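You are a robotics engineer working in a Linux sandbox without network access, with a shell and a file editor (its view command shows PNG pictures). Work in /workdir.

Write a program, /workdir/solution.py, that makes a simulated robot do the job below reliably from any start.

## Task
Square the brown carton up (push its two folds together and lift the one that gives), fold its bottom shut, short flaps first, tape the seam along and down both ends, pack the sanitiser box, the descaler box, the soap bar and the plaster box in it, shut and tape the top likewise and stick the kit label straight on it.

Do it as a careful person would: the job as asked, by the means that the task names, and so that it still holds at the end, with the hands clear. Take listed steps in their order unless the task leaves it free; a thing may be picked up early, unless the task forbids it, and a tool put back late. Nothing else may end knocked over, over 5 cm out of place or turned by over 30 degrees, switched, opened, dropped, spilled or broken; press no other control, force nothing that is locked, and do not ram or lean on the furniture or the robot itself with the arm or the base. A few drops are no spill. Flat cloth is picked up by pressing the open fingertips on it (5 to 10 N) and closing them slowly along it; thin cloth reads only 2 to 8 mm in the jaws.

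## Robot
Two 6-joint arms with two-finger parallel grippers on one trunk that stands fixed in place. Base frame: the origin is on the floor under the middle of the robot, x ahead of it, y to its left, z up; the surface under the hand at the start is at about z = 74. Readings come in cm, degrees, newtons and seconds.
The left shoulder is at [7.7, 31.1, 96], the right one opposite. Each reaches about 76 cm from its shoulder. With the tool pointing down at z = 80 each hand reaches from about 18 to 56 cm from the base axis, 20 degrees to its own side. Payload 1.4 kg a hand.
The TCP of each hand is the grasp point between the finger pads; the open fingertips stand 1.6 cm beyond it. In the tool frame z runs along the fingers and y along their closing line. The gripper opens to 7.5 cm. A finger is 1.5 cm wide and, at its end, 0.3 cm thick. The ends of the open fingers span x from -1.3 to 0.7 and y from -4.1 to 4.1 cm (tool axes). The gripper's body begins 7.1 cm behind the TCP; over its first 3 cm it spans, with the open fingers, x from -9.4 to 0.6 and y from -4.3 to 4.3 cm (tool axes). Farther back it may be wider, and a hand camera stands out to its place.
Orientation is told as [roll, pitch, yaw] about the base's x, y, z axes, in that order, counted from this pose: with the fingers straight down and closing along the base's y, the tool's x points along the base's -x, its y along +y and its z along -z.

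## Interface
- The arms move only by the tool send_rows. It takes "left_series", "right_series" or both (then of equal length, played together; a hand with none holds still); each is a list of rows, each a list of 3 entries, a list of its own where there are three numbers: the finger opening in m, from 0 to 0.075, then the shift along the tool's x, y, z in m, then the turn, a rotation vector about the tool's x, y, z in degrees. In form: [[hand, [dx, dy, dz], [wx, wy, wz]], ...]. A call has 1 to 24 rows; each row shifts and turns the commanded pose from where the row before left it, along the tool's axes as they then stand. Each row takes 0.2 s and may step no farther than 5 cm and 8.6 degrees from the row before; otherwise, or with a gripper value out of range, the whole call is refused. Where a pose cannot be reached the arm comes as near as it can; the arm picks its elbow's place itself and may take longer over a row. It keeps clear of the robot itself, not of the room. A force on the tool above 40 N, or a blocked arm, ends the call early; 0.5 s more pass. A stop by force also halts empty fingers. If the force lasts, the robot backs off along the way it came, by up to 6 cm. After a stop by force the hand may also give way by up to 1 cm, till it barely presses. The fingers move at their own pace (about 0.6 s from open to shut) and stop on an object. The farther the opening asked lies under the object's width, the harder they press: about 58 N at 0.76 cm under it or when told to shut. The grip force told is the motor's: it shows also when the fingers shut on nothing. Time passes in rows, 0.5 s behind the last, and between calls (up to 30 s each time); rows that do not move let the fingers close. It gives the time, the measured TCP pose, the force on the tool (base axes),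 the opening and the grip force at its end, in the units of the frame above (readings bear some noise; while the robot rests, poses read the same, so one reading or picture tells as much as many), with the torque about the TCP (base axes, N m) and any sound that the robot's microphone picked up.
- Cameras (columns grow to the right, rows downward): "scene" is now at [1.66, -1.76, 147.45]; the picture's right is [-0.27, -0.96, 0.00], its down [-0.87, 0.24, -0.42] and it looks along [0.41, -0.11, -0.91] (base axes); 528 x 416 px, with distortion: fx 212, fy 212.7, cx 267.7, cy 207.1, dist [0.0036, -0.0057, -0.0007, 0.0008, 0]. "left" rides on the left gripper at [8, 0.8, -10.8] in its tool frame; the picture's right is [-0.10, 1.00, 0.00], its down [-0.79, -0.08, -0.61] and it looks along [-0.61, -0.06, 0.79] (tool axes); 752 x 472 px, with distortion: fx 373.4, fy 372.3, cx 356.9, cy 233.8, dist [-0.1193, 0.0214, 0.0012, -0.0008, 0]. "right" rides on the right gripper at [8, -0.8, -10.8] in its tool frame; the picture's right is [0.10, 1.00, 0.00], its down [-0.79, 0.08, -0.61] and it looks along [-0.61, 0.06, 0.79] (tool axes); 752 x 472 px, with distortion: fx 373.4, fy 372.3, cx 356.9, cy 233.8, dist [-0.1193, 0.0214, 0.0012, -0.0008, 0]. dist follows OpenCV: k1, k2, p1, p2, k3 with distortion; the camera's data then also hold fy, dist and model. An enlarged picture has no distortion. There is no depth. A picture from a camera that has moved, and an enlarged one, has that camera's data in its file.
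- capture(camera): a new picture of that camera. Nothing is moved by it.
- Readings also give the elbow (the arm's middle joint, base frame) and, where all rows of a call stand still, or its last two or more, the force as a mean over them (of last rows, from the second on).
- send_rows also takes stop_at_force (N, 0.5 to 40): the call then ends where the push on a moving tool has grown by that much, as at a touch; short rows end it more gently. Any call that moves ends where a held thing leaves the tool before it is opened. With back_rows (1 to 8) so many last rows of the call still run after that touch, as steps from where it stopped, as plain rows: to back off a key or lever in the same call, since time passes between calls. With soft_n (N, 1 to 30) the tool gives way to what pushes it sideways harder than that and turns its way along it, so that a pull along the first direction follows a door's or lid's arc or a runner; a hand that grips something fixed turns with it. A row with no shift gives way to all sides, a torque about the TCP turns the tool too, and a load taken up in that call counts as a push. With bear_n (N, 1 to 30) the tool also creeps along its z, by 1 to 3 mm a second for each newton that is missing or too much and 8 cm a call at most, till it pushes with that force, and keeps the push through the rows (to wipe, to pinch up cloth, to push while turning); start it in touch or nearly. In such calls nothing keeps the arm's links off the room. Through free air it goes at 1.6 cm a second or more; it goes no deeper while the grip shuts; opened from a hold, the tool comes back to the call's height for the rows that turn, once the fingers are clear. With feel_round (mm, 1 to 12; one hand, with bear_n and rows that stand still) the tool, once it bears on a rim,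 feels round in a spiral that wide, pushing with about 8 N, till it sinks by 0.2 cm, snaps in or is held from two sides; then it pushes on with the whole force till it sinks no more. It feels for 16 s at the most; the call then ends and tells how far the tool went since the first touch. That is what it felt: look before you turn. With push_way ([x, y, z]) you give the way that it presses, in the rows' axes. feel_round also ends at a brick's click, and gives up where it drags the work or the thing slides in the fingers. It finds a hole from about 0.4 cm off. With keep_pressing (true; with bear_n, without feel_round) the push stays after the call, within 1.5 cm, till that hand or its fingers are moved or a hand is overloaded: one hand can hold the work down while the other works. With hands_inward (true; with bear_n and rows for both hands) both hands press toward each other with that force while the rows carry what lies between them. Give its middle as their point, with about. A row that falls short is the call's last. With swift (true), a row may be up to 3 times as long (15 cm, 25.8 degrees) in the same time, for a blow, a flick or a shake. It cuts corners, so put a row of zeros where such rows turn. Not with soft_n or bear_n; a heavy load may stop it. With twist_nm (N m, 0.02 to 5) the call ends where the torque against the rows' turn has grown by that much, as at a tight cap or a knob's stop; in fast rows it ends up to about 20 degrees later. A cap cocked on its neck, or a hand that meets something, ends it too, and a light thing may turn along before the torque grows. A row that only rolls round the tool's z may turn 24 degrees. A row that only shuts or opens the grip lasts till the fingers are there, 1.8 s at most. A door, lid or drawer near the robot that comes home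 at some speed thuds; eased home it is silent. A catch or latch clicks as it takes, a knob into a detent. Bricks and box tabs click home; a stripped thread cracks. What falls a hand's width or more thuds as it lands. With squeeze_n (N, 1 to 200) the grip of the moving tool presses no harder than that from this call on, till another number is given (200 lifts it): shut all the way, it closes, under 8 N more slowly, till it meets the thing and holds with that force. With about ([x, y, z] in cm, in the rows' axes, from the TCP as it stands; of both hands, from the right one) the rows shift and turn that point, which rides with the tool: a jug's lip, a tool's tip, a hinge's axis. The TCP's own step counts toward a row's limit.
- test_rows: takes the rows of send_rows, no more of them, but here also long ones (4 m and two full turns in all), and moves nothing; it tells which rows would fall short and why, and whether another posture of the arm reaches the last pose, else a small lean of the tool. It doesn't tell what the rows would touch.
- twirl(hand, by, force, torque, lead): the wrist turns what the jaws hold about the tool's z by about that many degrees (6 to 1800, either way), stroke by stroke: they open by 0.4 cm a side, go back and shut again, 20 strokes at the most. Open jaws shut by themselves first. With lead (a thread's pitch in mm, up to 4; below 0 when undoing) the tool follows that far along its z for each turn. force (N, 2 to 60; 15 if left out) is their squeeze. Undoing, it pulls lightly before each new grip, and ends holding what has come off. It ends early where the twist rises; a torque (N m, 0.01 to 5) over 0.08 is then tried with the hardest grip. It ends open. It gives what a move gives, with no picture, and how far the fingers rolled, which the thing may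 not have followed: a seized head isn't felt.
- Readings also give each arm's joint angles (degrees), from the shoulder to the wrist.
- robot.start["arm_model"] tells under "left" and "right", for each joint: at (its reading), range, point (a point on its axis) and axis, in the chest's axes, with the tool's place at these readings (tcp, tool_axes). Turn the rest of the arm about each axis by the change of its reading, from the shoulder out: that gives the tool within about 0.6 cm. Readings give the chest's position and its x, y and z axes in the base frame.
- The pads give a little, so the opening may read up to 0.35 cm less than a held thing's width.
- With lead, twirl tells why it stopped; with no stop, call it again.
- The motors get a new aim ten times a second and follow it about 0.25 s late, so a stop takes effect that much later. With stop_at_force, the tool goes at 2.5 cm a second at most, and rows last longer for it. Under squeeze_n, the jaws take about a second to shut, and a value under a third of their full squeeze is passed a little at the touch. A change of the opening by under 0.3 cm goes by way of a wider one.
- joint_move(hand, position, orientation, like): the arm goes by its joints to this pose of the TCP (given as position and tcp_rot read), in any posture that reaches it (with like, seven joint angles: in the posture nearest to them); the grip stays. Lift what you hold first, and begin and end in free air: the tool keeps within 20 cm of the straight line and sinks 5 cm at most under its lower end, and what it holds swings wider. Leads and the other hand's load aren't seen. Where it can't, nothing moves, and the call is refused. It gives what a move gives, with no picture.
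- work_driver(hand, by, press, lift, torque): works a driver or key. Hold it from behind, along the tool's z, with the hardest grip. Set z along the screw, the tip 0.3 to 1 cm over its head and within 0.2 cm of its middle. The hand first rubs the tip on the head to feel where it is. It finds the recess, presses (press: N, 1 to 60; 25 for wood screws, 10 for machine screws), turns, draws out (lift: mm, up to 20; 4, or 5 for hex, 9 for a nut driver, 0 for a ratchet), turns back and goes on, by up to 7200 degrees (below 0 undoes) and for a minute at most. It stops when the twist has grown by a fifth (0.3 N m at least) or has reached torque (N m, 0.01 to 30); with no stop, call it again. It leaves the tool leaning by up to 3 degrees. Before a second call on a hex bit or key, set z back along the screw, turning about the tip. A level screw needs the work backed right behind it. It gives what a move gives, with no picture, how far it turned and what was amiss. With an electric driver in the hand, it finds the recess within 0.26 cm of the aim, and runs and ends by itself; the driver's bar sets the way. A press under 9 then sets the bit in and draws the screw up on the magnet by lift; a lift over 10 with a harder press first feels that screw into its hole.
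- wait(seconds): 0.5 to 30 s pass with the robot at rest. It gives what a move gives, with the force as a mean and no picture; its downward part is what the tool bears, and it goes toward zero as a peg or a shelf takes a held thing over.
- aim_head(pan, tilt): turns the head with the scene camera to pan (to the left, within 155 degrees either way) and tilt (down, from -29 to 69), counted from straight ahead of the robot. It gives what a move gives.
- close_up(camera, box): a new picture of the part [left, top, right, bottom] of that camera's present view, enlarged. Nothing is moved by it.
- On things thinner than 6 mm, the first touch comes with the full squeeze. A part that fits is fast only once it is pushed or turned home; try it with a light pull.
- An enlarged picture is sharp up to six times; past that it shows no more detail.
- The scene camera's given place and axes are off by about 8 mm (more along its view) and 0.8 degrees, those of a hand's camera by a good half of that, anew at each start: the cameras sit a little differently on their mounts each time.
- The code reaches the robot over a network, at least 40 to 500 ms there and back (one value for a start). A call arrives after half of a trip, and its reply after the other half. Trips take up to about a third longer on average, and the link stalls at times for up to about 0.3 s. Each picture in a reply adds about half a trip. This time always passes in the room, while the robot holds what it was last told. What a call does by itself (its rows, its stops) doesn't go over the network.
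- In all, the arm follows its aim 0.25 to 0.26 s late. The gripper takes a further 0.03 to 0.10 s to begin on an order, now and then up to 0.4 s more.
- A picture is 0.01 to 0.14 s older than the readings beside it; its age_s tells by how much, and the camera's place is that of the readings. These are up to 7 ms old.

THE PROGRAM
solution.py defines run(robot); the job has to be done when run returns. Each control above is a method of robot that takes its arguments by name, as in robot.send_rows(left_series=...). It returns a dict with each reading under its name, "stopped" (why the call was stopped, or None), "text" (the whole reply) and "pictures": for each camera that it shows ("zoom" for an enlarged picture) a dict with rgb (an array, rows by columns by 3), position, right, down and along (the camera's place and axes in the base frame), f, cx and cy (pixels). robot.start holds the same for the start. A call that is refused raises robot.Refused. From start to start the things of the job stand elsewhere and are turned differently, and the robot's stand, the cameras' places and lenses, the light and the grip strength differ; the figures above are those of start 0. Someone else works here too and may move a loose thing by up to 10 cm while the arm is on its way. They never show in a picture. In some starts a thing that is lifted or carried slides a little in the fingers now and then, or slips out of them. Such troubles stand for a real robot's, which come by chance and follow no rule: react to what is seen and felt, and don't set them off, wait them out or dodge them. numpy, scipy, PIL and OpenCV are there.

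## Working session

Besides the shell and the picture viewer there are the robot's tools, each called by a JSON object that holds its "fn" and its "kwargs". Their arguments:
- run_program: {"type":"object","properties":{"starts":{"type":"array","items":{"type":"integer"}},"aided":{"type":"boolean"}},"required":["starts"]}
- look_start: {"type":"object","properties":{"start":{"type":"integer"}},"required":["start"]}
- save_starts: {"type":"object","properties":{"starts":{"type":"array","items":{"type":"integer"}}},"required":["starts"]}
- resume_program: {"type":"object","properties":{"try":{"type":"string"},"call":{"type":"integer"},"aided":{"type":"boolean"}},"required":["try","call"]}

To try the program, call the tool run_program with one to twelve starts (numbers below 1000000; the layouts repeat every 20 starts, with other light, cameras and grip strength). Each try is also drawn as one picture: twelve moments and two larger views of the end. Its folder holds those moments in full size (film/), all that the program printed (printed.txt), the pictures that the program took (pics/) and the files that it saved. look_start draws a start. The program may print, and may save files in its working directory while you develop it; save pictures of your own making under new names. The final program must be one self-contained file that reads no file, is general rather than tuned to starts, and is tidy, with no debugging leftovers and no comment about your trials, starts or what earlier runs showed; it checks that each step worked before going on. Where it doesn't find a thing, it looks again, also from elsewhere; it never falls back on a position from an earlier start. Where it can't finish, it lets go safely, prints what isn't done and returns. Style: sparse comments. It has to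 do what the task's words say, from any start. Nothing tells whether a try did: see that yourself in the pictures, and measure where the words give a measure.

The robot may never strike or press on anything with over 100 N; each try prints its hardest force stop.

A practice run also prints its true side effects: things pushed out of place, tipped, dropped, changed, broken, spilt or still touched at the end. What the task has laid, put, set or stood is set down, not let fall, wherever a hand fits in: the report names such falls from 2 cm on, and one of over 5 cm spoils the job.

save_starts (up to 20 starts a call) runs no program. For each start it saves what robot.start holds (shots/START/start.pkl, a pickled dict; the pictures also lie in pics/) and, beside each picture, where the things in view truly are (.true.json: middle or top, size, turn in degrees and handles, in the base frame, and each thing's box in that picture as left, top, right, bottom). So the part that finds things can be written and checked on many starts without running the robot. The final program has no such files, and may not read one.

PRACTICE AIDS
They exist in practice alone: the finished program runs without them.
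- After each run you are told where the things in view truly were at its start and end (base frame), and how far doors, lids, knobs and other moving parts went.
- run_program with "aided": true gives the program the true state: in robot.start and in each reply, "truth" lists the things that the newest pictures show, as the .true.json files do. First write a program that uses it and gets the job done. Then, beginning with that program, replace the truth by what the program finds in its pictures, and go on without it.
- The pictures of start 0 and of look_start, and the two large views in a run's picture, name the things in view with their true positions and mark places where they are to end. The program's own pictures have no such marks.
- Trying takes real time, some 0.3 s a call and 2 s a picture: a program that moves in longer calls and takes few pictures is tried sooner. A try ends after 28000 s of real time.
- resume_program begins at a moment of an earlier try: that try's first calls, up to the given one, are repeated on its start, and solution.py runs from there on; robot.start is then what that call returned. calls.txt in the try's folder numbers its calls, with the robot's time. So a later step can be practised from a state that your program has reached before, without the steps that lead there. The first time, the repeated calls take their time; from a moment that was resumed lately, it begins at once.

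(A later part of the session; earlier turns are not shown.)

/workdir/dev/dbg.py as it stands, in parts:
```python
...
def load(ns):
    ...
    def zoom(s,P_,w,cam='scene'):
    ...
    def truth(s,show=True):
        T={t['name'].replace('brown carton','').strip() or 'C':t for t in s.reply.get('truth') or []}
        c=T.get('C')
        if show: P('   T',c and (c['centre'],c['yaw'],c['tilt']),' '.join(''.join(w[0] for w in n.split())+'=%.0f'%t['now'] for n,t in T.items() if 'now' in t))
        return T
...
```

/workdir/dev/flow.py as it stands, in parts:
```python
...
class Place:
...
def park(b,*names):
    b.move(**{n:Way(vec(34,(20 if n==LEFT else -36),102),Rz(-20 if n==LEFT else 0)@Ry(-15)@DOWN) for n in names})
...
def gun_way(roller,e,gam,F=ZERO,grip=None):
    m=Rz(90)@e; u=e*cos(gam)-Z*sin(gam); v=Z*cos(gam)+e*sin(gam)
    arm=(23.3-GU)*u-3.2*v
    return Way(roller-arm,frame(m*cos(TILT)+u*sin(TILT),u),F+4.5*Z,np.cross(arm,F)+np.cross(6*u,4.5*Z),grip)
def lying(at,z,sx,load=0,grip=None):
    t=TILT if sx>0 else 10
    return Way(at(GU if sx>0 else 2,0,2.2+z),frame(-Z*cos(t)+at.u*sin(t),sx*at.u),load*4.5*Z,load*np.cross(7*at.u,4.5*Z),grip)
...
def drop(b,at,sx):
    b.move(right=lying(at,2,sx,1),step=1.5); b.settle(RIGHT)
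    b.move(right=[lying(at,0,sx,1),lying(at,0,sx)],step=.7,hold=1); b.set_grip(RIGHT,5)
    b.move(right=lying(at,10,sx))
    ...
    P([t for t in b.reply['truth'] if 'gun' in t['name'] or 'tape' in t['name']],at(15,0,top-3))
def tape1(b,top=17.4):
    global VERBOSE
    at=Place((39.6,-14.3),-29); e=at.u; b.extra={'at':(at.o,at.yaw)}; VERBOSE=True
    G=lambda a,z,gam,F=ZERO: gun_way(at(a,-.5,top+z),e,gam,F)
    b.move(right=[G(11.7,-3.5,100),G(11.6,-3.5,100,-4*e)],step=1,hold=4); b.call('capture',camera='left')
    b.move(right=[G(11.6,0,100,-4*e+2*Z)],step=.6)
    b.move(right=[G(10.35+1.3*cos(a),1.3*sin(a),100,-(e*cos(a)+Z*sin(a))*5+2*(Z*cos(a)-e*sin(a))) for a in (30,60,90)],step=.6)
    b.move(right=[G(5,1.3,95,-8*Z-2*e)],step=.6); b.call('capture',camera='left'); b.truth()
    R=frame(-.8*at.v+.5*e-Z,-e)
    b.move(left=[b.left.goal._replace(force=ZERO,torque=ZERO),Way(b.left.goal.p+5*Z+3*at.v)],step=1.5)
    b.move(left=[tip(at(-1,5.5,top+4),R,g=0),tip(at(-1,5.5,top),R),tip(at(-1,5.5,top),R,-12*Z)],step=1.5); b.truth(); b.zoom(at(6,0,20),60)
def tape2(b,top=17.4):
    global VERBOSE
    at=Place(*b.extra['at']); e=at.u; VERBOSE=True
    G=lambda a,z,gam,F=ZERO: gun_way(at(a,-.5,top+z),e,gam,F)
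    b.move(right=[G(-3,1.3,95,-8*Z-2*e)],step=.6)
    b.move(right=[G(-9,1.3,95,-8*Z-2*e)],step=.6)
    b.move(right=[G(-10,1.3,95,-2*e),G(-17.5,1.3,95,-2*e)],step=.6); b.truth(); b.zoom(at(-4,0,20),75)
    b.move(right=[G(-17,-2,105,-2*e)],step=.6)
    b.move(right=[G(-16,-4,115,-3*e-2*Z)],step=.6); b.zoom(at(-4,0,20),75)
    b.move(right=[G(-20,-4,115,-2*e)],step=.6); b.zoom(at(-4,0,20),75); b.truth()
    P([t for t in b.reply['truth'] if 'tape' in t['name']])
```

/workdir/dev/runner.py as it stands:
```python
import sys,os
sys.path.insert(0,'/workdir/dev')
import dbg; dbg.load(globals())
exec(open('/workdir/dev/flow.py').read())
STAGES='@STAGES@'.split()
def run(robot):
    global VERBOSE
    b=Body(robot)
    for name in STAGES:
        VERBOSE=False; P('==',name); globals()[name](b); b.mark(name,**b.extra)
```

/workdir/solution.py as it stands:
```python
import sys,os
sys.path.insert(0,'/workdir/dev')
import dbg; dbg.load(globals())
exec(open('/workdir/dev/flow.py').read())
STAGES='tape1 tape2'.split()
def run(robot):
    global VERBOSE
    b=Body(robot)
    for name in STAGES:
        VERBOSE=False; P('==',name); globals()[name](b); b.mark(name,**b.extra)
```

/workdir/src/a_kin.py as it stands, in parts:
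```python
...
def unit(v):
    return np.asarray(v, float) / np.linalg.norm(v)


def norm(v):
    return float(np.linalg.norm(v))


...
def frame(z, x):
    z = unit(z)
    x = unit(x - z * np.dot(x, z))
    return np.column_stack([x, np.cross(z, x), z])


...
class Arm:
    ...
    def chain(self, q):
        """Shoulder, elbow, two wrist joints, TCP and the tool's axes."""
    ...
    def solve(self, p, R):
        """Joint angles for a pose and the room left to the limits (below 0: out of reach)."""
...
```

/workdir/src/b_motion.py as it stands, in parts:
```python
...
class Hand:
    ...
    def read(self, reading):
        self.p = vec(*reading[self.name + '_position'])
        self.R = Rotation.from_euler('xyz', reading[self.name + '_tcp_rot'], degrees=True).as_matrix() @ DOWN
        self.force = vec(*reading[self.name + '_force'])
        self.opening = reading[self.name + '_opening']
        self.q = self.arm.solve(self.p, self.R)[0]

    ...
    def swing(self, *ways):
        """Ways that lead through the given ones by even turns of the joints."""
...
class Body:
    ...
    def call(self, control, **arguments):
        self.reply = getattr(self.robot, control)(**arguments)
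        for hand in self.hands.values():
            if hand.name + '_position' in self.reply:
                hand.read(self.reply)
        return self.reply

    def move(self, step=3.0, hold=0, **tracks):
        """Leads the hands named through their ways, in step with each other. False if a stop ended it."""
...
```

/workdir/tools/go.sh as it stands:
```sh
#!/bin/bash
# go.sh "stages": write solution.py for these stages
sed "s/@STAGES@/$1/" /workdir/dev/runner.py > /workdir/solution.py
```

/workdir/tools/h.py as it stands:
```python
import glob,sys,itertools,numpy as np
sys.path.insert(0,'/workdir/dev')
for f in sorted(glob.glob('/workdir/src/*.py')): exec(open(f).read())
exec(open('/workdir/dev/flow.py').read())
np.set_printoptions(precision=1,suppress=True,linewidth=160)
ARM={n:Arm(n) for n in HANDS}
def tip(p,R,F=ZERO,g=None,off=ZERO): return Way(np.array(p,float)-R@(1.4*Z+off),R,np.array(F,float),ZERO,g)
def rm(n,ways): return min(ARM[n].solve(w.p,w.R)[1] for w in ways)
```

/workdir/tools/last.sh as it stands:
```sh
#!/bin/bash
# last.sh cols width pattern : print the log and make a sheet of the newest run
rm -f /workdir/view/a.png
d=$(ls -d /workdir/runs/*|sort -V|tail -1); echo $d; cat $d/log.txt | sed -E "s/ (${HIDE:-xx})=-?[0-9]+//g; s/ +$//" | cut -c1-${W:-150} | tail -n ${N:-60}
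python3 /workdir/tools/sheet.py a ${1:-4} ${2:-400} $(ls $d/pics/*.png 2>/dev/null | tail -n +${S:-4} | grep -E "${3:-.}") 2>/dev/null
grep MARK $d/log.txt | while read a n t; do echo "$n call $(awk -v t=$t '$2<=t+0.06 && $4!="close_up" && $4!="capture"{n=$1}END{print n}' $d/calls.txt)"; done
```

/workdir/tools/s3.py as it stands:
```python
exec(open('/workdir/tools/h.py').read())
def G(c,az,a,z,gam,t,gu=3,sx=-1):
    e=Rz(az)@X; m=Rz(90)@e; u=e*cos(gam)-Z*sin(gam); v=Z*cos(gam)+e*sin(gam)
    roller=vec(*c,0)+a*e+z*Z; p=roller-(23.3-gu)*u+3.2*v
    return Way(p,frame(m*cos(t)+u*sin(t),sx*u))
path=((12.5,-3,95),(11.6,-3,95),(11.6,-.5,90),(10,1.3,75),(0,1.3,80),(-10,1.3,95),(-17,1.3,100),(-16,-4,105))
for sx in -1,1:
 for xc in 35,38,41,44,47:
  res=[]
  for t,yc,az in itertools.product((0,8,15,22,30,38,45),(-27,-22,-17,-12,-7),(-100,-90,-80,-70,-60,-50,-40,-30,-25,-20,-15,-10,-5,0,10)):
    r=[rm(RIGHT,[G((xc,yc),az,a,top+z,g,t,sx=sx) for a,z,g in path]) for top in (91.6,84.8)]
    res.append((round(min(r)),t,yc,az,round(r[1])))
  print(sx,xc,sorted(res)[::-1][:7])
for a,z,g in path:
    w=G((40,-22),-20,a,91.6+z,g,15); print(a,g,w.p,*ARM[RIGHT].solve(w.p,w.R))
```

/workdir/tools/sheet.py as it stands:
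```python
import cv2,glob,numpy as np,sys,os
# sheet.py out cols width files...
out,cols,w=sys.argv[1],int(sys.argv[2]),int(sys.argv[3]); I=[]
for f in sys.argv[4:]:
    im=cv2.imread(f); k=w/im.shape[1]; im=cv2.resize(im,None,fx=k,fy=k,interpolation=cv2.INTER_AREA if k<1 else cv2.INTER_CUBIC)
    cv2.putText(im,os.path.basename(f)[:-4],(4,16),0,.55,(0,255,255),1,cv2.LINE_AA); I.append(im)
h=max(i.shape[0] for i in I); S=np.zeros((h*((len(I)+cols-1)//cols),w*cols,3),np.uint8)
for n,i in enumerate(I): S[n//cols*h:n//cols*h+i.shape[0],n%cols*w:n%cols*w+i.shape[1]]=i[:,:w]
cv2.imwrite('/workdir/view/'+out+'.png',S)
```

```bash
cd /workdir && S=1 W=230 HIDE="bw|.tf|.w|[lr]bf" tools/last.sh 3 440 "left|zoom"; cp view/a.png view/b.png
```

```text
/workdir/runs/059_start2
resumed /workdir/runs/058_start2/states.pkl
== tape1
R 272.7 [ 55.2 -23.5 106.4] err [ 0.  -0.1 -0.1] [ 1.  0. -0.] F [ 5. -2. -4.] o 2.19  ['heard: rip']
R 274.6 [ 55.2 -23.5 109.9] err [-1.7  1.1  0.6] [4. 7. 1.] F [-1.  1. -5.] o 2.19  ['heard: rip']
R 276.9 [ 54.1 -22.9 111.2] err [-1.6  0.9 -1.8] [ 4. 11.  0.] F [ 2. -2. -0.] o 2.19
R 279.9 [ 48.  -19.5 111.6] err [-1.4  0.4 -0.9] [3. 7. 0.] F [ 2. -2.  4.] o 2.19  ['heard: rip, rip']
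   T ([36.1, -20.5, 86.1], -28.0, 90) fbf=89 bbf=90
L 282.8 [37.1 -9.4 97.6] err [ 0.1 -0.2 -0.1] [-1.  0. -0.] F [ 1. -0. -1.] o 6.0
L 288.0 [41.3 -8.  92.4] err [-0.6  0.1  0.1] [-1.  2. -0.] F [-1.  2. 16.] o 0.02
   T ([36.0, -20.7, 86.1], -28.0, 90) bbf=90 fbf=89
MARK tape1 288.0
== tape2
R 291.6 [ 41.  -15.6 111.6] err [-1.5  0.3 -0.8] [2. 7. 1.] F [ 2. -1.  4.] o 2.19  ['heard: rip, rip']
R 294.4 [ 35.7 -12.7 111.6] err [-1.2 -0.2 -2.3] [-0.  7. -0.] F [ 2. -1. -1.] o 2.19  ['heard: rip, snap']
R 299.0 [ 28.3  -8.6 111.6] err [-1.5  0.2 -0. ] [2. 4. 2.] F [ 2. -0. -2.] o 2.19
   T ([36.0, -20.7, 86.1], -28.0, 90) bbf=90 fbf=90
R 301.7 [ 31.6 -10.4 107.2] err [-1.1  0.3 -0.4] [1. 5. 1.] F [-1.  0. -3.] o 2.19
R 304.3 [ 35.  -12.3 103.5] err [-2.3  1.   2.2] [6. 4. 6.] F [-3. -3.  9.] o 2.19
R 306.5 [ 31.5 -10.4 103.5] err [-0.9  0.5  2.3] [ 4. -1.  3.] F [ 1. -2.  2.] o 2.19
   T ([36.1, -20.6, 86.1], -29.0, 90) bbf=90 fbf=90
[{'name': 'red tape gun', 'centre': [29.7, -10.0, 100.3], 'size': [30.7, 12.5, 5.8], 'yaw': 146.0, 'tilt': 94, 'foot_top_z': [83.6, 117.0], 'handles': [[31.6, -11.6, 109.5]]}]
MARK tape2 306.5
tape1 call 131
tape2 call 141
```

View /workdir/view/a.png

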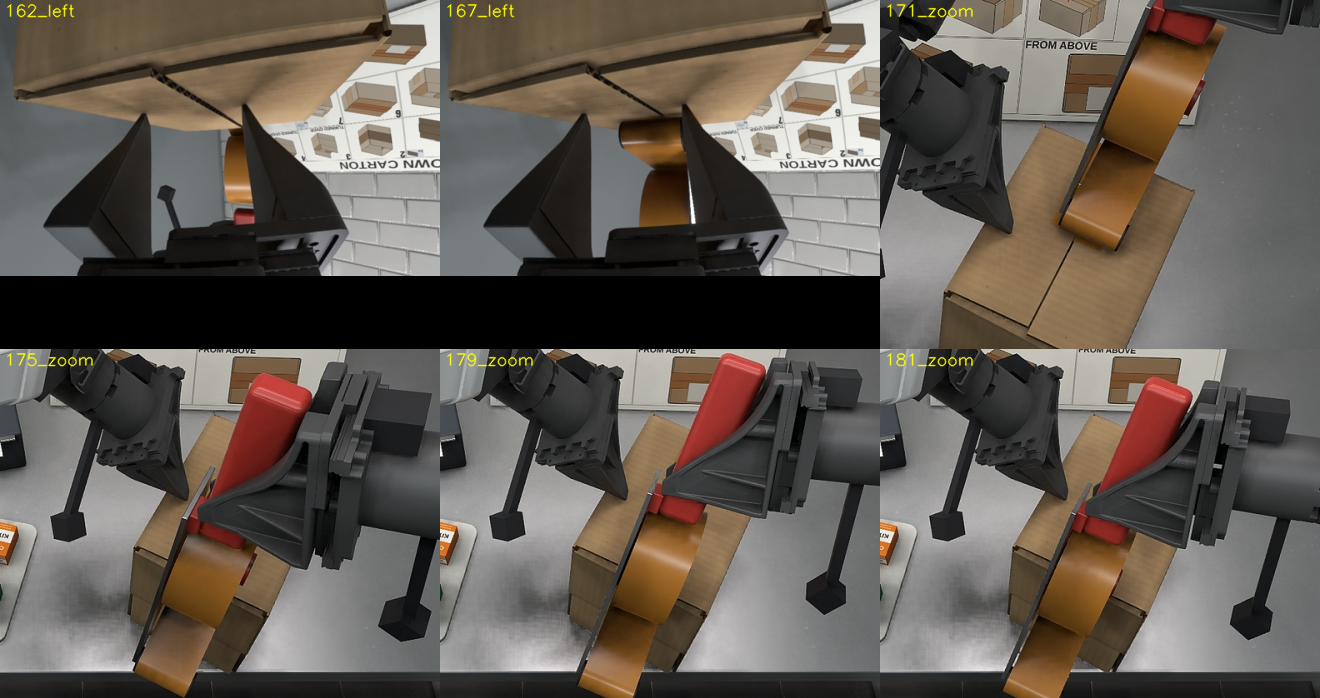

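```bash
cd /workdir
cat >> dev/flow.py <<'E'
def gun_down(b,top=17.4):
    at=Place(*b.extra['at']); g=b.right.goal._replace(force=4.5*Z)
    b.move(right=g._replace(p=g.p+vec(-1,0,8)),left=[b.left.goal._replace(force=ZERO,torque=ZERO),Way(b.left.goal.p+6*Z+6*at.v)],step=1.5)
    park(b,LEFT)
    b.move(right=b.right.swing(gun_way(at(10,-4,top+5),at.u,85),gun_way(at(20,-14,top),at.u,85),lying(REST,14,1,1)),step=2); drop(b,REST,1)
    b.zoom(at(-2,0,14),55)
    for a,l in (19,-12),:
        z=unit(at(10,0,14)-at(a,l,22)); b.move(right=b.right.swing(Way(at(a,l,20),frame(z+.6*Z,-Z))),hold=2); b.call('capture',camera='right')
E
tools/go.sh "gun_down" && python3 tools/dry.py runs/059_start2/tape2.pkl 2>&1 | tail -1
```

```text
<run_path>.Trouble: the right hand cannot reach [ 44. -42.  88.]
```

```bash
cd /workdir && sed -i '/^    for a,l in (19,-12),:/,+1d' dev/flow.py && python3 tools/dry.py runs/059_start2/tape2.pkl 2>&1 | tail -1
```

```text
dry ok
```

{"fn": "resume_program", "kwargs": {"try": "059_start2", "call": 141, "aided": true}}

```text
start 2: the program ran to its end; ended at 340 s after 14 calls; force stops 0; side effects: none; picture: runs/060_start2/film.png
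truly, at the start (base frame, cm): brown carton middle [46.9, -7.4, 74.2], turned -81.0 degrees; sanitiser box middle [36.3, 16.4, 76.6], turned 75.0 degrees; brown carton inside top [42.5, -8.2, 81.3], turned -81.0 degrees; descaler box middle [38.9, 28.1, 76.3], turned 80.0 degrees; soap bar middle [44.5, 14.5, 76.1], turned 75.0 degrees; plaster box middle [47.1, 26.3, 76.2], turned 80.0 degrees; kit label middle [57.5, 16.2, 81.5], turned -77.0 degrees; brown carton left bottom flap middle [38.2, -5.8, 74.8], turned to 0.0 degrees (shut 90.0, open 0.0); brown carton front bottom flap middle [38.4, -8.9, 74.2], turned to 0.0 degrees (shut 90.0, open 0.0); brown carton left wall middle [46.4, -4.5, 74.8], turned to 2.0 degrees (shut 90.0, open 0.0); brown carton back bottom flap middle [40.7, -22.7, 75.1], turned to 0.0 degrees (shut 90.0, open 0.0); brown carton back wall middle [49.2, -21.2, 75.1], turned to 178.0 degrees (shut 90.0, open 0.0); brown carton left top flap middle [54.5, -3.1, 74.8], turned to 0.0 degrees (shut 90.0, open 0.0); stores board middle [41.7, 21.3, 74.4], turned 77.0 degrees; brown carton front top flap middle [55.4, -6.0, 74.2], turned to 0.0 degrees (shut 90.0, open 0.0); brown carton back top flap middle [57.7, -19.8, 75.1], turned to 0.0 degrees (shut 90.0, open 0.0)
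truly, at the end (base frame, cm): brown carton middle [36.0, -20.7, 86.1], turned -28.0 degrees; sanitiser box middle [36.3, 16.4, 76.6], turned 75.0 degrees; brown carton inside top [39.4, -14.4, 90.6], turned -28.0 degrees; descaler box middle [38.9, 28.1, 76.3], turned 80.0 degrees; soap bar middle [44.5, 14.5, 76.1], turned 75.0 degrees; plaster box middle [47.1, 26.3, 76.2], turned 80.0 degrees; kit label middle [57.5, 16.2, 81.5], turned -77.0 degrees; red tape gun middle [44.0, -45.8, 76.9], turned 60.0 degrees; stores board middle [41.7, 21.3, 74.4], turned 77.0 degrees; brown carton right wall middle [48.7, -19.4, 86.1], turned to 87.2 degrees (shut 90.0, open 0.0); brown carton front top flap middle [36.0, -20.6, 77.5], turned to 1.2 degrees (shut 90.0, open 0.0); brown carton left bottom flap middle [33.8, -11.5, 90.8], turned to 90.0 degrees (shut 90.0, open 0.0); brown carton left wall middle [30.8, -9.7, 86.1], turned to 87.2 degrees (shut 90.0, open 0.0); brown carton back wall middle [43.4, -8.4, 86.1], turned to 92.8 degrees (shut 90.0, open 0.0); brown carton right bottom flap middle [45.6, -17.6, 90.8], turned to 90.0 degrees (shut 90.0, open 0.0); brown carton back bottom flap middle [41.7, -11.5, 91.2], turned to 90.3 degrees (shut 90.0, open 0.0)
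truly, parts that move: brown carton left bottom flap turns from 90 (shut) to 0 (open) degrees: 0 at the start, 0 to 90 on the way, 90 at the end; brown carton front bottom flap turns from 90 (shut) to 0 (open) degrees: 0 at the start, 0 to 89.2 on the way, 89.2 at the end; brown carton left wall turns from 90 (shut) to 0 (open) degrees: 2 at the start, 2 to 87.2 on the way, 87.2 at the end; brown carton back bottom flap turns from 90 (shut) to 0 (open) degrees: 0 at the start, 0 to 90.3 on the way, 90.3 at the end; brown carton back wall turns from 90 (shut) to 0 (open) degrees: 178 at the start, 92.8 to 178 on the way, 92.8 at the end; brown carton left top flap turns from 90 (shut) to 0 (open) degrees: 0 at the start, 0 to 0.1 on the way, 0.1 at the end; brown carton front top flap turns from 90 (shut) to 0 (open) degrees: 0 at the start, 0 to 1.2 on the way, 1.2 at the end; brown carton back top flap turns from 90 (shut) to 0 (open) degrees: 0 at the start, 0 to 0 on the way, 0 at the end
```

```bash
cd /workdir && S=1 tools/last.sh 1 500 zoom; d=$(ls -d runs/*|sort -V|tail -1); ls $d/film | tail -4; python3 -c "
from PIL import Image; import glob
f=sorted(glob.glob('$d/film/*'))
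print([Image.open(x).size for x in f[-3:]])"
```

```text
/workdir/runs/060_start2
resumed /workdir/runs/059_start2/states.pkl
== gun_down
MARK gun_down 339.8
gun_down call 153
08_340s.png
09_340s.png
10_340s.png
11_340s.png
[(640, 400), (640, 400), (640, 400)]
```

```bash
cd /workdir && python3 -c "
from PIL import Image
a=Image.open('runs/060_start2/film.png'); print(a.size); W,H=a.size
b=a.crop((0,int(H*.6),W,H)); b=b.resize((1000,int(b.size[1]*1000/W)))
z=Image.open('view/a.png').resize((400,315))
s=Image.new('RGB',(1400,max(b.size[1],315))); s.paste(b,(0,0)); s.paste(z,(1000,0)); s.save('view/b.png')"
```

```text
(1280, 1000)
```

View /workdir/view/b.png

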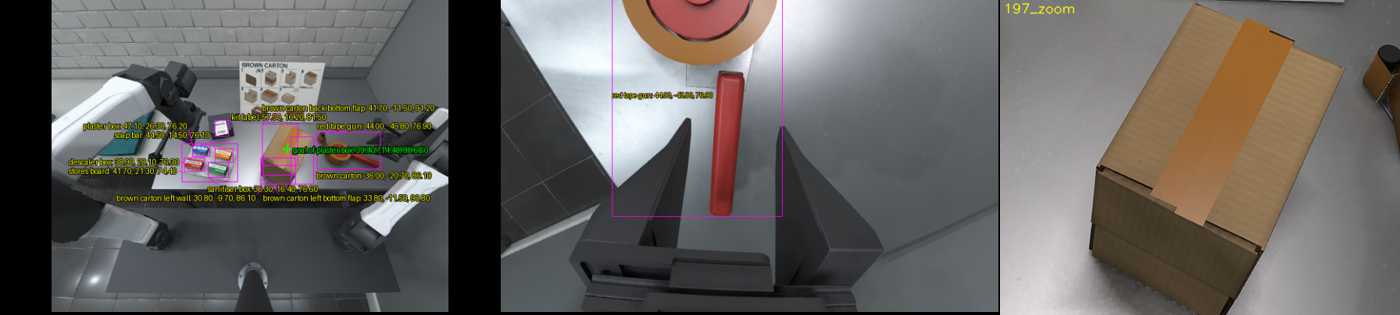

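```bash
cd /workdir && python3 - <<'E'
s=open('/workdir/dev/flow.py').read()
a=s.index('def tape1('); e=s.index('def gun_down')
s=s[:a]+'''def tape1(b,top=17.4):
    global VERBOSE
    at=Place((39.6,-14.3),-29); e=at.u; b.extra={'at':(at.o,at.yaw)}; VERBOSE=True
    G=lambda a,z,gam,F=ZERO: gun_way(at(a,-.5,top+z),e,gam,F)
    b.move(right=[G(13,-4.5,100),G(11.7,-4.5,100),G(11.6,-4.5,100,-2.5*e)],step=1,hold=4)
    b.move(right=[G(11.6,-1,100,-2.5*e)],step=.6)
    b.move(right=[G(10.35+1.3*cos(a),1.3*sin(a),100-a/9,-(e*cos(a)+Z*sin(a))*(1+a/40)) for a in (0,30,60,90)],step=.6)
    b.move(right=[G(5,1.3,80,-6*Z)],step=.6); b.truth(); VERBOSE=False
    R=frame(-.8*at.v+.5*e-Z,-e)
    b.move(left=[b.left.goal._replace(force=ZERO,torque=ZERO),Way(b.left.goal.p+5*Z+3*at.v)],step=1.5)
    b.move(left=[tip(at(-1,5.5,top+4),R,g=0),tip(at(-1,5.5,top),R),tip(at(-1,5.5,top),R,-12*Z)],step=1.5)
def tape2(b,top=17.4):
    global VERBOSE
    at=Place(*b.extra['at']); e=at.u; VERBOSE=True
    G=lambda a,z,gam,F=ZERO: gun_way(at(a,-.5,top+z),e,gam,F)
    b.move(right=[G(-7.5,1.3,80,-6*Z)],step=.6)
    b.move(right=[G(-9,1.3,80),G(-17.8,1.6,80)],step=.6)
    for d in (20,40,50,60,70,80):
        b.move(right=G(-10.35-7.5*cos(d)-1.3*sin(d),1.3*cos(d)-7.5*sin(d),80),step=.6)
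        if 'snap' in b.reply['text']: break
    b.move(right=G(-21,-2,80),step=1)
    b.move(right=G(-21,3,80),step=1); b.call('capture',camera='left')
'''+s[e:]
s=s.replace("gun_way(at(10,-4,top+5),at.u,85)","gun_way(at(-6,-4,top+6),at.u,85),gun_way(at(10,-4,top+5),at.u,85)").replace("b.move(right=g._replace(p=g.p+vec(-1,0,8)),","b.move(right=g._replace(p=g.p+vec(0,0,3)),")
open('/workdir/dev/flow.py','w').write(s)
E
tools/go.sh "tape1 tape2 gun_down" && python3 tools/dry.py runs/058_start2/aim.pkl 2>&1 | tail -1
```

```text
dry ok
```

{"fn": "resume_program", "kwargs": {"try": "058_start2", "call": 123, "aided": true}}

```text
start 2: the program ran to its end; ended at 343 s after 29 calls; force stops 0; side effects: none; picture: runs/061_start2/film.png
truly, at the start (base frame, cm): brown carton middle [46.9, -7.4, 74.2], turned -81.0 degrees; sanitiser box middle [36.3, 16.4, 76.6], turned 75.0 degrees; brown carton inside top [42.5, -8.2, 81.3], turned -81.0 degrees; descaler box middle [38.9, 28.1, 76.3], turned 80.0 degrees; soap bar middle [44.5, 14.5, 76.1], turned 75.0 degrees; plaster box middle [47.1, 26.3, 76.2], turned 80.0 degrees; kit label middle [57.5, 16.2, 81.5], turned -77.0 degrees; brown carton left bottom flap middle [38.2, -5.8, 74.8], turned to 0.0 degrees (shut 90.0, open 0.0); brown carton front bottom flap middle [38.4, -8.9, 74.2], turned to 0.0 degrees (shut 90.0, open 0.0); brown carton left wall middle [46.4, -4.5, 74.8], turned to 2.0 degrees (shut 90.0, open 0.0); brown carton back bottom flap middle [40.7, -22.7, 75.1], turned to 0.0 degrees (shut 90.0, open 0.0); brown carton back wall middle [49.2, -21.2, 75.1], turned to 178.0 degrees (shut 90.0, open 0.0); brown carton left top flap middle [54.5, -3.1, 74.8], turned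 to 0.0 degrees (shut 90.0, open 0.0); stores board middle [41.7, 21.3, 74.4], turned 77.0 degrees; brown carton front top flap middle [55.4, -6.0, 74.2], turned to 0.0 degrees (shut 90.0, open 0.0); brown carton back top flap middle [57.7, -19.8, 75.1], turned to 0.0 degrees (shut 90.0, open 0.0)
truly, at the end (base frame, cm): brown carton middle [36.1, -20.8, 86.1], turned -28.0 degrees; sanitiser box middle [36.3, 16.4, 76.6], turned 75.0 degrees; brown carton inside top [39.6, -14.5, 90.6], turned -28.0 degrees; descaler box middle [38.9, 28.1, 76.3], turned 80.0 degrees; soap bar middle [44.5, 14.5, 76.1], turned 75.0 degrees; plaster box middle [47.1, 26.3, 76.2], turned 80.0 degrees; kit label middle [57.5, 16.2, 81.5], turned -77.0 degrees; red tape gun middle [44.3, -46.2, 76.9], turned 60.0 degrees; stores board middle [41.7, 21.3, 74.4], turned 77.0 degrees; brown carton right wall middle [48.8, -19.5, 86.1], turned to 87.2 degrees (shut 90.0, open 0.0); brown carton front top flap middle [36.2, -20.7, 77.5], turned to 1.4 degrees (shut 90.0, open 0.0); brown carton left bottom flap middle [33.9, -11.6, 90.8], turned to 90.0 degrees (shut 90.0, open 0.0); brown carton left wall middle [30.9, -9.8, 86.1], turned to 87.2 degrees (shut 90.0, open 0.0); brown carton back wall middle [43.5, -8.5, 86.1], turned to 92.8 degrees (shut 90.0, open 0.0); brown carton right bottom flap middle [45.7, -17.7, 90.8], turned to 90.0 degrees (shut 90.0, open 0.0); brown carton back bottom flap middle [41.8, -11.6, 91.2], turned to 90.3 degrees (shut 90.0, open 0.0)
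truly, parts that move: brown carton left bottom flap turns from 90 (shut) to 0 (open) degrees: 0 at the start, 0 to 90 on the way, 90 at the end; brown carton front bottom flap turns from 90 (shut) to 0 (open) degrees: 0 at the start, 0 to 90.3 on the way, 90.2 at the end; brown carton left wall turns from 90 (shut) to 0 (open) degrees: 2 at the start, 2 to 87.2 on the way, 87.2 at the end; brown carton back bottom flap turns from 90 (shut) to 0 (open) degrees: 0 at the start, 0 to 90.3 on the way, 90.3 at the end; brown carton back wall turns from 90 (shut) to 0 (open) degrees: 178 at the start, 92.8 to 178 on the way, 92.8 at the end; brown carton left top flap turns from 90 (shut) to 0 (open) degrees: 0 at the start, 0 to 0.1 on the way, 0.1 at the end; brown carton front top flap turns from 90 (shut) to 0 (open) degrees: 0 at the start, 0 to 1.4 on the way, 1.4 at the end; brown carton back top flap turns from 90 (shut) to 0 (open) degrees: 0 at the start, -0.5 to 0 on the way, -0.5 at the end
```

```bash
cd /workdir && S=1 W=230 HIDE="bw|.tf|.w|[lr]bf" tools/last.sh 2 480 "left|zoom"
```

```text
/workdir/runs/061_start2
resumed /workdir/runs/058_start2/states.pkl
== tape1
R 272.9 [ 55.2 -23.5 105.4] err [ 0.1 -0.1 -0.1] [ 0.  0. -0.] F [ 6. -2. -3.] o 2.19
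R 274.6 [ 55.2 -23.5 108.9] err [ 0.  -0.1 -0.2] [ 0.  1. -0.] F [ 1. -1. -6.] o 2.19
R 277.6 [ 51.2 -21.3 112. ] err [ 0.2 -0.2 -0.3] [-0.  0. -0.] F [ 3. -0. -1.] o 2.19
R 281.2 [ 43.6 -17.1 112.3] err [ 0.1 -0.4 -0.2] [-1. -1. -0.] F [ 2. -2.  2.] o 2.19  ['heard: rip']
   T ([36.2, -20.6, 86.1], -28.0, 90) fbf=90 bbf=90
MARK tape1 289.1
== tape2
R 293.9 [ 32.6 -11.  112.3] err [-0.2 -0.3 -0. ] [-0. -0. -0.] F [1. 0. 2.] o 2.19  ['heard: rip, rip, rip, rip']
R 298.7 [ 23.6  -6.  112.6] err [-0.2 -0.2  0.8] [ 1. -0.  0.] F [ 0. -0. -3.] o 2.19  ['heard: snap']
R 300.3 [ 23.6  -6.  109.6] err [-0.2 -0.2  0.5] [ 1.  0. -0.] F [ 0.  0. -2.] o 2.19
R 301.9 [ 24.4  -6.4 107.1] err [-0.2 -0.2  0.5] [1. 0. 0.] F [-0. -0. -2.] o 2.19
R 303.1 [ 25.   -6.8 106.1] err [-0.1 -0.2  0.7] [ 1. -0. -0.] F [-0.  1. -3.] o 2.19
R 304.2 [ 25.9  -7.3 105.1] err [-0.   0.2  0.4] [1. 0. 0.] F [-1.  1. -2.] o 2.19
R 305.4 [ 26.8  -7.8 104.4] err [-0.3  0.7  1.5] [ 3. -0.  2.] F [-2.  0. -1.] o 2.19
R 306.6 [ 27.9  -8.4 103.8] err [-0.7  1.3  2.4] [ 5. -1.  4.] F [-4.  1.  2.] o 2.19
R 309.3 [ 20.8  -4.5 109. ] err [-0.1  0.2 -0.1] [1. 0. 0.] F [-0. -2. -7.] o 2.19
R 311.1 [ 20.8  -4.5 114. ] err [-0.   0.2  0.2] [1. 0. 0.] F [ 0. -2. -5.] o 2.19
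MARK tape2 311.1
== gun_down
MARK gun_down 343.2
tape1 call 129
tape2 call 139
gun_down call 150
```

View /workdir/view/a.png

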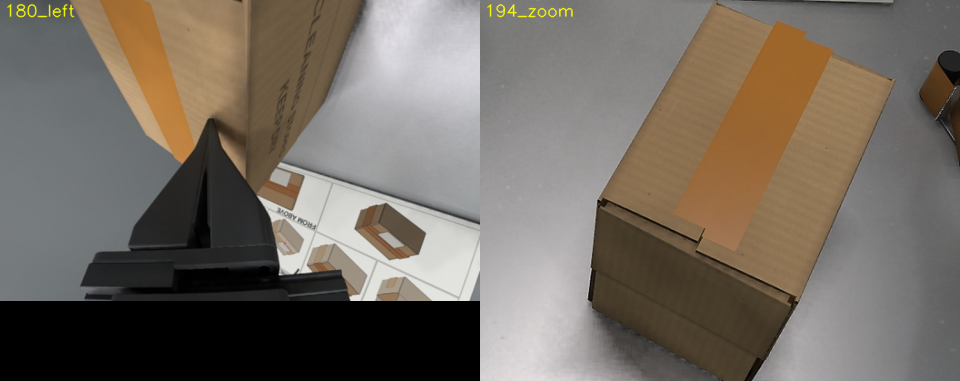

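```bash
cd /workdir
cat > tools/s5.py <<'E'
exec(open('/workdir/tools/s3.py').read().split('path=')[0])
path=((12.5,-4.5,98),(11.6,-1,98),(10,1.3,85),(0,1.3,60),(-10,1.3,42),(-11.6,-1,40),(-11.6,-4.5,40))
def trunk(w):
    P,_=ARM[RIGHT].chain(ARM[RIGHT].solve(w.p,w.R)[0]); return min(np.hypot(*p[:2]) for p in P[1:])
for sx in 1,-1:
 for xc in 34,38,42,46,50:
  out=[]
  for az in -10,-20,-30,-40,-50,-60,-75:
    res=[]
    for t,yc in itertools.product((-30,-20,-10,0,10,20,30,40),(-24,-18,-12,-6)):
        W=[G((xc,yc),az,a,top+z,g,t,4,sx) for a,z,g in path for top in (91.4,84.6)]
        res.append((round(rm(RIGHT,W)),t,yc,round(min(map(trunk,W)))))
    if max(res)[0]>-5: out.append((az,max(res)))
  print(sx,xc,*out)
E
python3 tools/s5.py
```

```text
1 34 (-10, (5, 20, -6, 10)) (-20, (17, 20, -6, 8)) (-30, (30, 20, -6, 2)) (-40, (26, 20, -6, 3)) (-50, (26, 10, -6, 3)) (-60, (21, 10, -6, 7)) (-75, (17, 30, -24, 14))
1 38 (-10, (0, 20, -6, 14)) (-20, (14, 20, -6, 9)) (-30, (28, 20, -6, 4)) (-40, (32, 20, -6, 6)) (-50, (32, 10, -6, 7)) (-60, (27, 10, -12, 9)) (-75, (23, 10, -24, 14))
1 42 (-10, (-4, 10, -6, 18)) (-20, (6, 10, -6, 14)) (-30, (20, 20, -6, 8)) (-40, (35, 20, -6, 9)) (-50, (35, 10, -6, 10)) (-60, (33, 10, -12, 12)) (-75, (27, 10, -24, 17))
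1 46 (-10, (-4, 0, -6, 22)) (-20, (7, 10, -6, 16)) (-30, (21, 10, -6, 13)) (-40, (28, 10, -6, 13)) (-50, (37, 20, -6, 13)) (-60, (36, 10, -6, 16)) (-75, (33, 10, -24, 20))
1 50 (-20, (1, 0, -6, 22)) (-30, (9, 10, -6, 17)) (-40, (25, 10, -6, 16)) (-50, (35, 10, -6, 16)) (-60, (41, 10, -6, 18)) (-75, (36, 10, -18, 21))
-1 34
-1 38
-1 42
-1 46
-1 50
```

```bash
cd /workdir && python3 - <<'E'
import json,glob
for s in range(20):
    T={}
    for f in glob.glob(f'shots/{s}/pics/*.true.json'):
        for t in json.load(open(f))['things']: T[t['name']]=t
    g=lambda n:(*[round(x) for x in T[n]['centre'][:2]],round(T[n]['yaw'])) if n in T else None
    print(s,'C',g('brown carton'),'B',g('stores board'),'L',g('kit label'),'P',g('carton leaflet'),'G',g('red tape gun'))
    if 'carton leaflet' in T: P=T['carton leaflet']
print(P)
E
python3 tools/plan.py >/dev/null; python3 -c "
from PIL import Image
a=Image.open('/workdir/view/a.png'); a.resize((1300,1000),Image.LANCZOS).save('/workdir/view/a.png')"
```

```text
0 C (42, -14, -89) B (40, 12, -93) L (57, 12, -113) P None G None
1 C (34, -28, -73) B (27, -4, -177) L (44, -2, -97) P None G None
2 C (47, -7, -81) B (42, 21, 77) L (58, 16, -77) P None G None
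3 C (54, -16, -108) B (48, 13, 96) L (63, 10, -90) P None G None
4 C (52, -18, -78) B (44, 10, -86) L (61, 15, -104) P None G None
5 C (32, -20, -91) B (32, 18, -87) L (50, 8, -104) P None G None
6 C (40, -9, -70) B (33, 18, -91) L (55, 15, -120) P None G None
7 C None B None L (48, 5, -90) P None G None
8 C (42, -5, -86) B (35, 21, 76) L (52, 15, -97) P None G None
9 C (54, -19, -66) B (45, 9, -90) L (61, 14, -101) P None G None
10 C (40, -10, -67) B (38, 26, -89) L (53, 12, -69) P None G None
11 C (38, -6, -119) B (32, 35, 95) L (50, 19, -107) P None G None
12 C (48, -23, -109) B (45, 2, -90) L (59, 5, -85) P None G None
13 C (44, -18, -96) B (38, 7, 94) L (58, 8, -109) P None G None
14 C (33, -14, -75) B (29, 18, -103) L (50, 9, -56) P None G None
15 C (36, -11, 14) B (34, 24, -92) L (57, 21, -119) P None G None
16 C (36, -18, -95) B None L (48, 2, -95) P None G None
17 C (34, -16, -71) B None L (56, -1, -98) P None G None
18 C (43, -14, -125) B (31, 25, 118) L (48, 12, -86) P None G None
19 C (31, -13, 8) B None L (48, 11, -99) P None G NoneTraceback (most recent call last):
  File "<stdin>", line 9, in <module>
NameError: name 'P' is not defined
```

View /workdir/view/a.png

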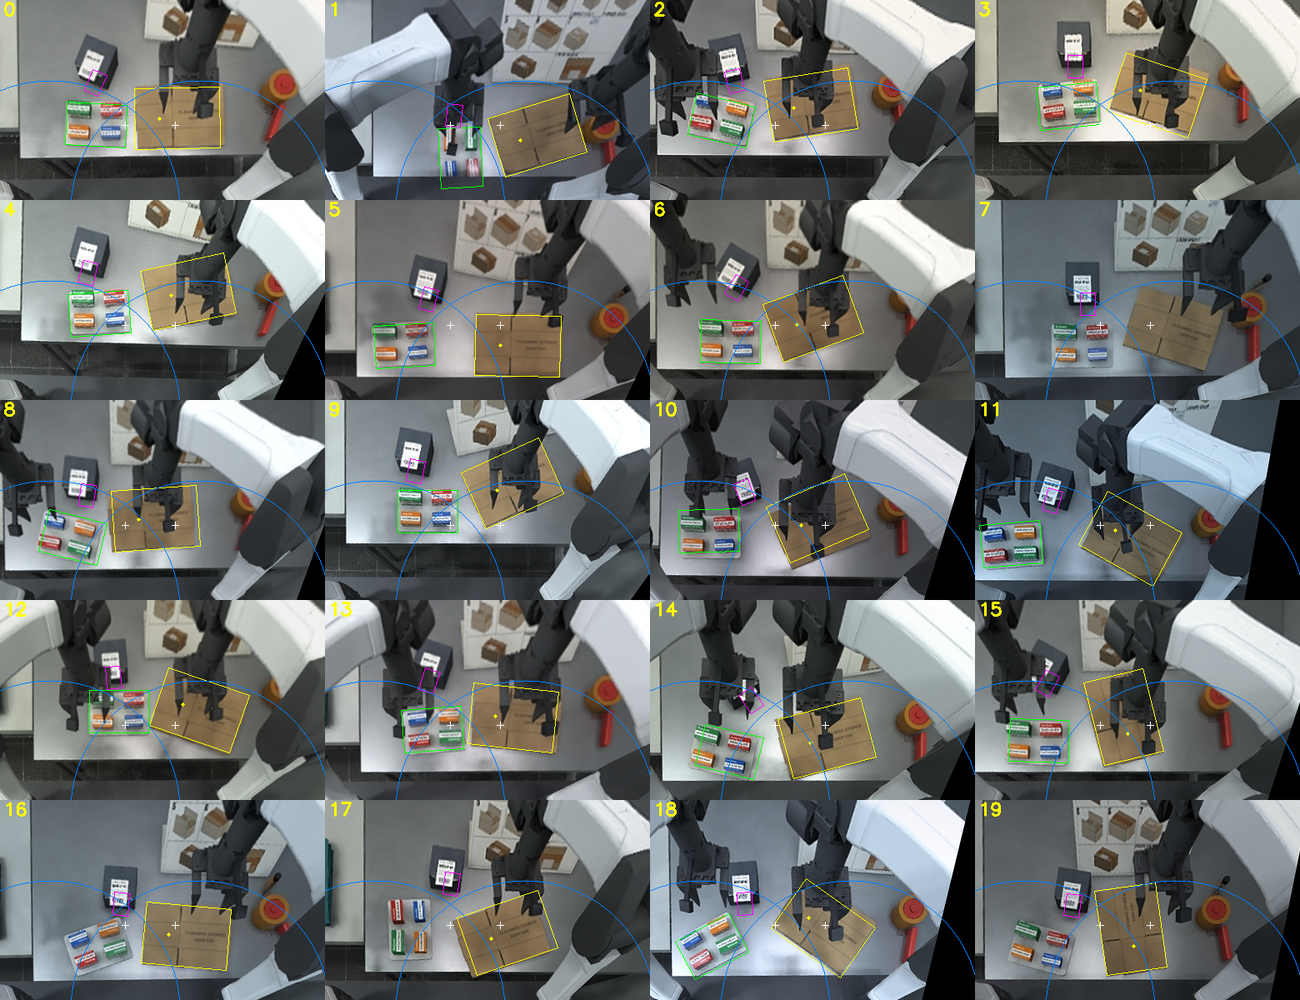

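```bash
cd /workdir && cat > tools/s6.py <<'E'
exec(open('/workdir/tools/s3.py').read().split('path=')[0])
path=((12.5,-4.5,98),(11.6,-1,98),(10,1.3,85),(0,1.3,62),(-10,1.3,44),(-11.6,-1,40),(-11.6,-4.5,40))
def balls(n,w,gun=None):
    q,r=ARM[n].solve(w.p,w.R); P,R=ARM[n].chain(q)
    B=[(P[0]+t*(P[1]-P[0]),4) for t in (.3,.65,1)]+[(P[1]+t*(P[2]-P[1]),4) for t in (.25,.5,.75,1)]+[(P[3],4.5)]
    B+=[(w.p+R@vec(*o),s) for o,s in (((-4.45,0,-10),5),((-2,0,-3),2),((8,0,-10.8),2),((-10,0,-14),3.5))]
    if gun is not None:
        u=R@vec(cos(gun),0,sin(gun)); v=R@Y*np.sign((R@Y)@np.cross(R@vec(sin(gun),0,-cos(gun)),u))
        B+=[(w.p+a*u,2) for a in (-9,-5,0)]+[(w.p+8.7*u+2.6*v+3*(u*cos(k)+v*sin(k)),3) for k in (0,90,180,270)]
    return np.array([b[0] for b in B]),np.array([b[1] for b in B]),r
def gap(A,B): return (np.linalg.norm(A[0][:,None]-B[0][None],axis=2)-A[1][:,None]-B[1][None]).min()
def score(xc,yc,az,t,tops=(91.4,84.6)):
    s=99; why=''
    e=Rz(az)@X; m=Rz(90)@e
    for top in tops:
        Rs=[balls(RIGHT,G((xc,yc),az,a,top+z,g,t,4,1),t) for a,z,g in path]
        c=[(min(r[2] for r in Rs)/3,'r'),(min((np.hypot(*r[0][:,:2].T)-r[1]).min() for r in Rs)-5,'m')]
        if min(c)[0]>0:
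            best=-99
            for a,li,al in itertools.product((0,5),(.7,1.1),(.3,.8)):
                L=balls(LEFT,tip(vec(xc,yc,top)+a*e+5.5*m,frame(-li*m+al*e-Z,-e)))
                best=max(best,min(L[2]/3,min(gap(L,r) for r in Rs[2:])))
            c.append((best,'h'))
        s,why=min((s,why),min(c))
    return s,why
if __name__=='__main__':
  for yc in -4,-10,-16,-22,-28:
    for xc in 34,38,42,46,50:
        print(yc,xc,*['%d:%d%s/%d'%(az,*r) for az in (-20,-30,-40,-50,-60,-70,-80) for r in [max((*score(xc,yc,az,t),t) for t in (-20,-10,0,10,20,30))] if r[0]>0])
E
python3 tools/s6.py
```

```text
-4 34
-4 38
-4 42 -20:0r/0 -40:0m/0
-4 46 -20:2m/10 -30:2m/10 -40:2h/10
-4 50 -20:0r/0 -30:3r/10 -40:0h/20
-10 34
-10 38
-10 42 -20:0r/20 -50:0h/30
-10 46 -20:0r/10 -30:2m/10 -40:3h/10
-10 50 -30:2r/10
-16 34 -20:0m/20
-16 38
-16 42 -30:1m/20 -40:0m/10 -50:0h/30
-16 46 -30:0r/10 -40:0h/20
-16 50 -30:0h/10
-22 34 -30:2m/20 -40:0r/10
-22 38 -30:0r/20
-22 42 -40:0h/30
-22 46
-22 50
-28 34 -40:2h/20
-28 38
-28 42
-28 46
-28 50
```

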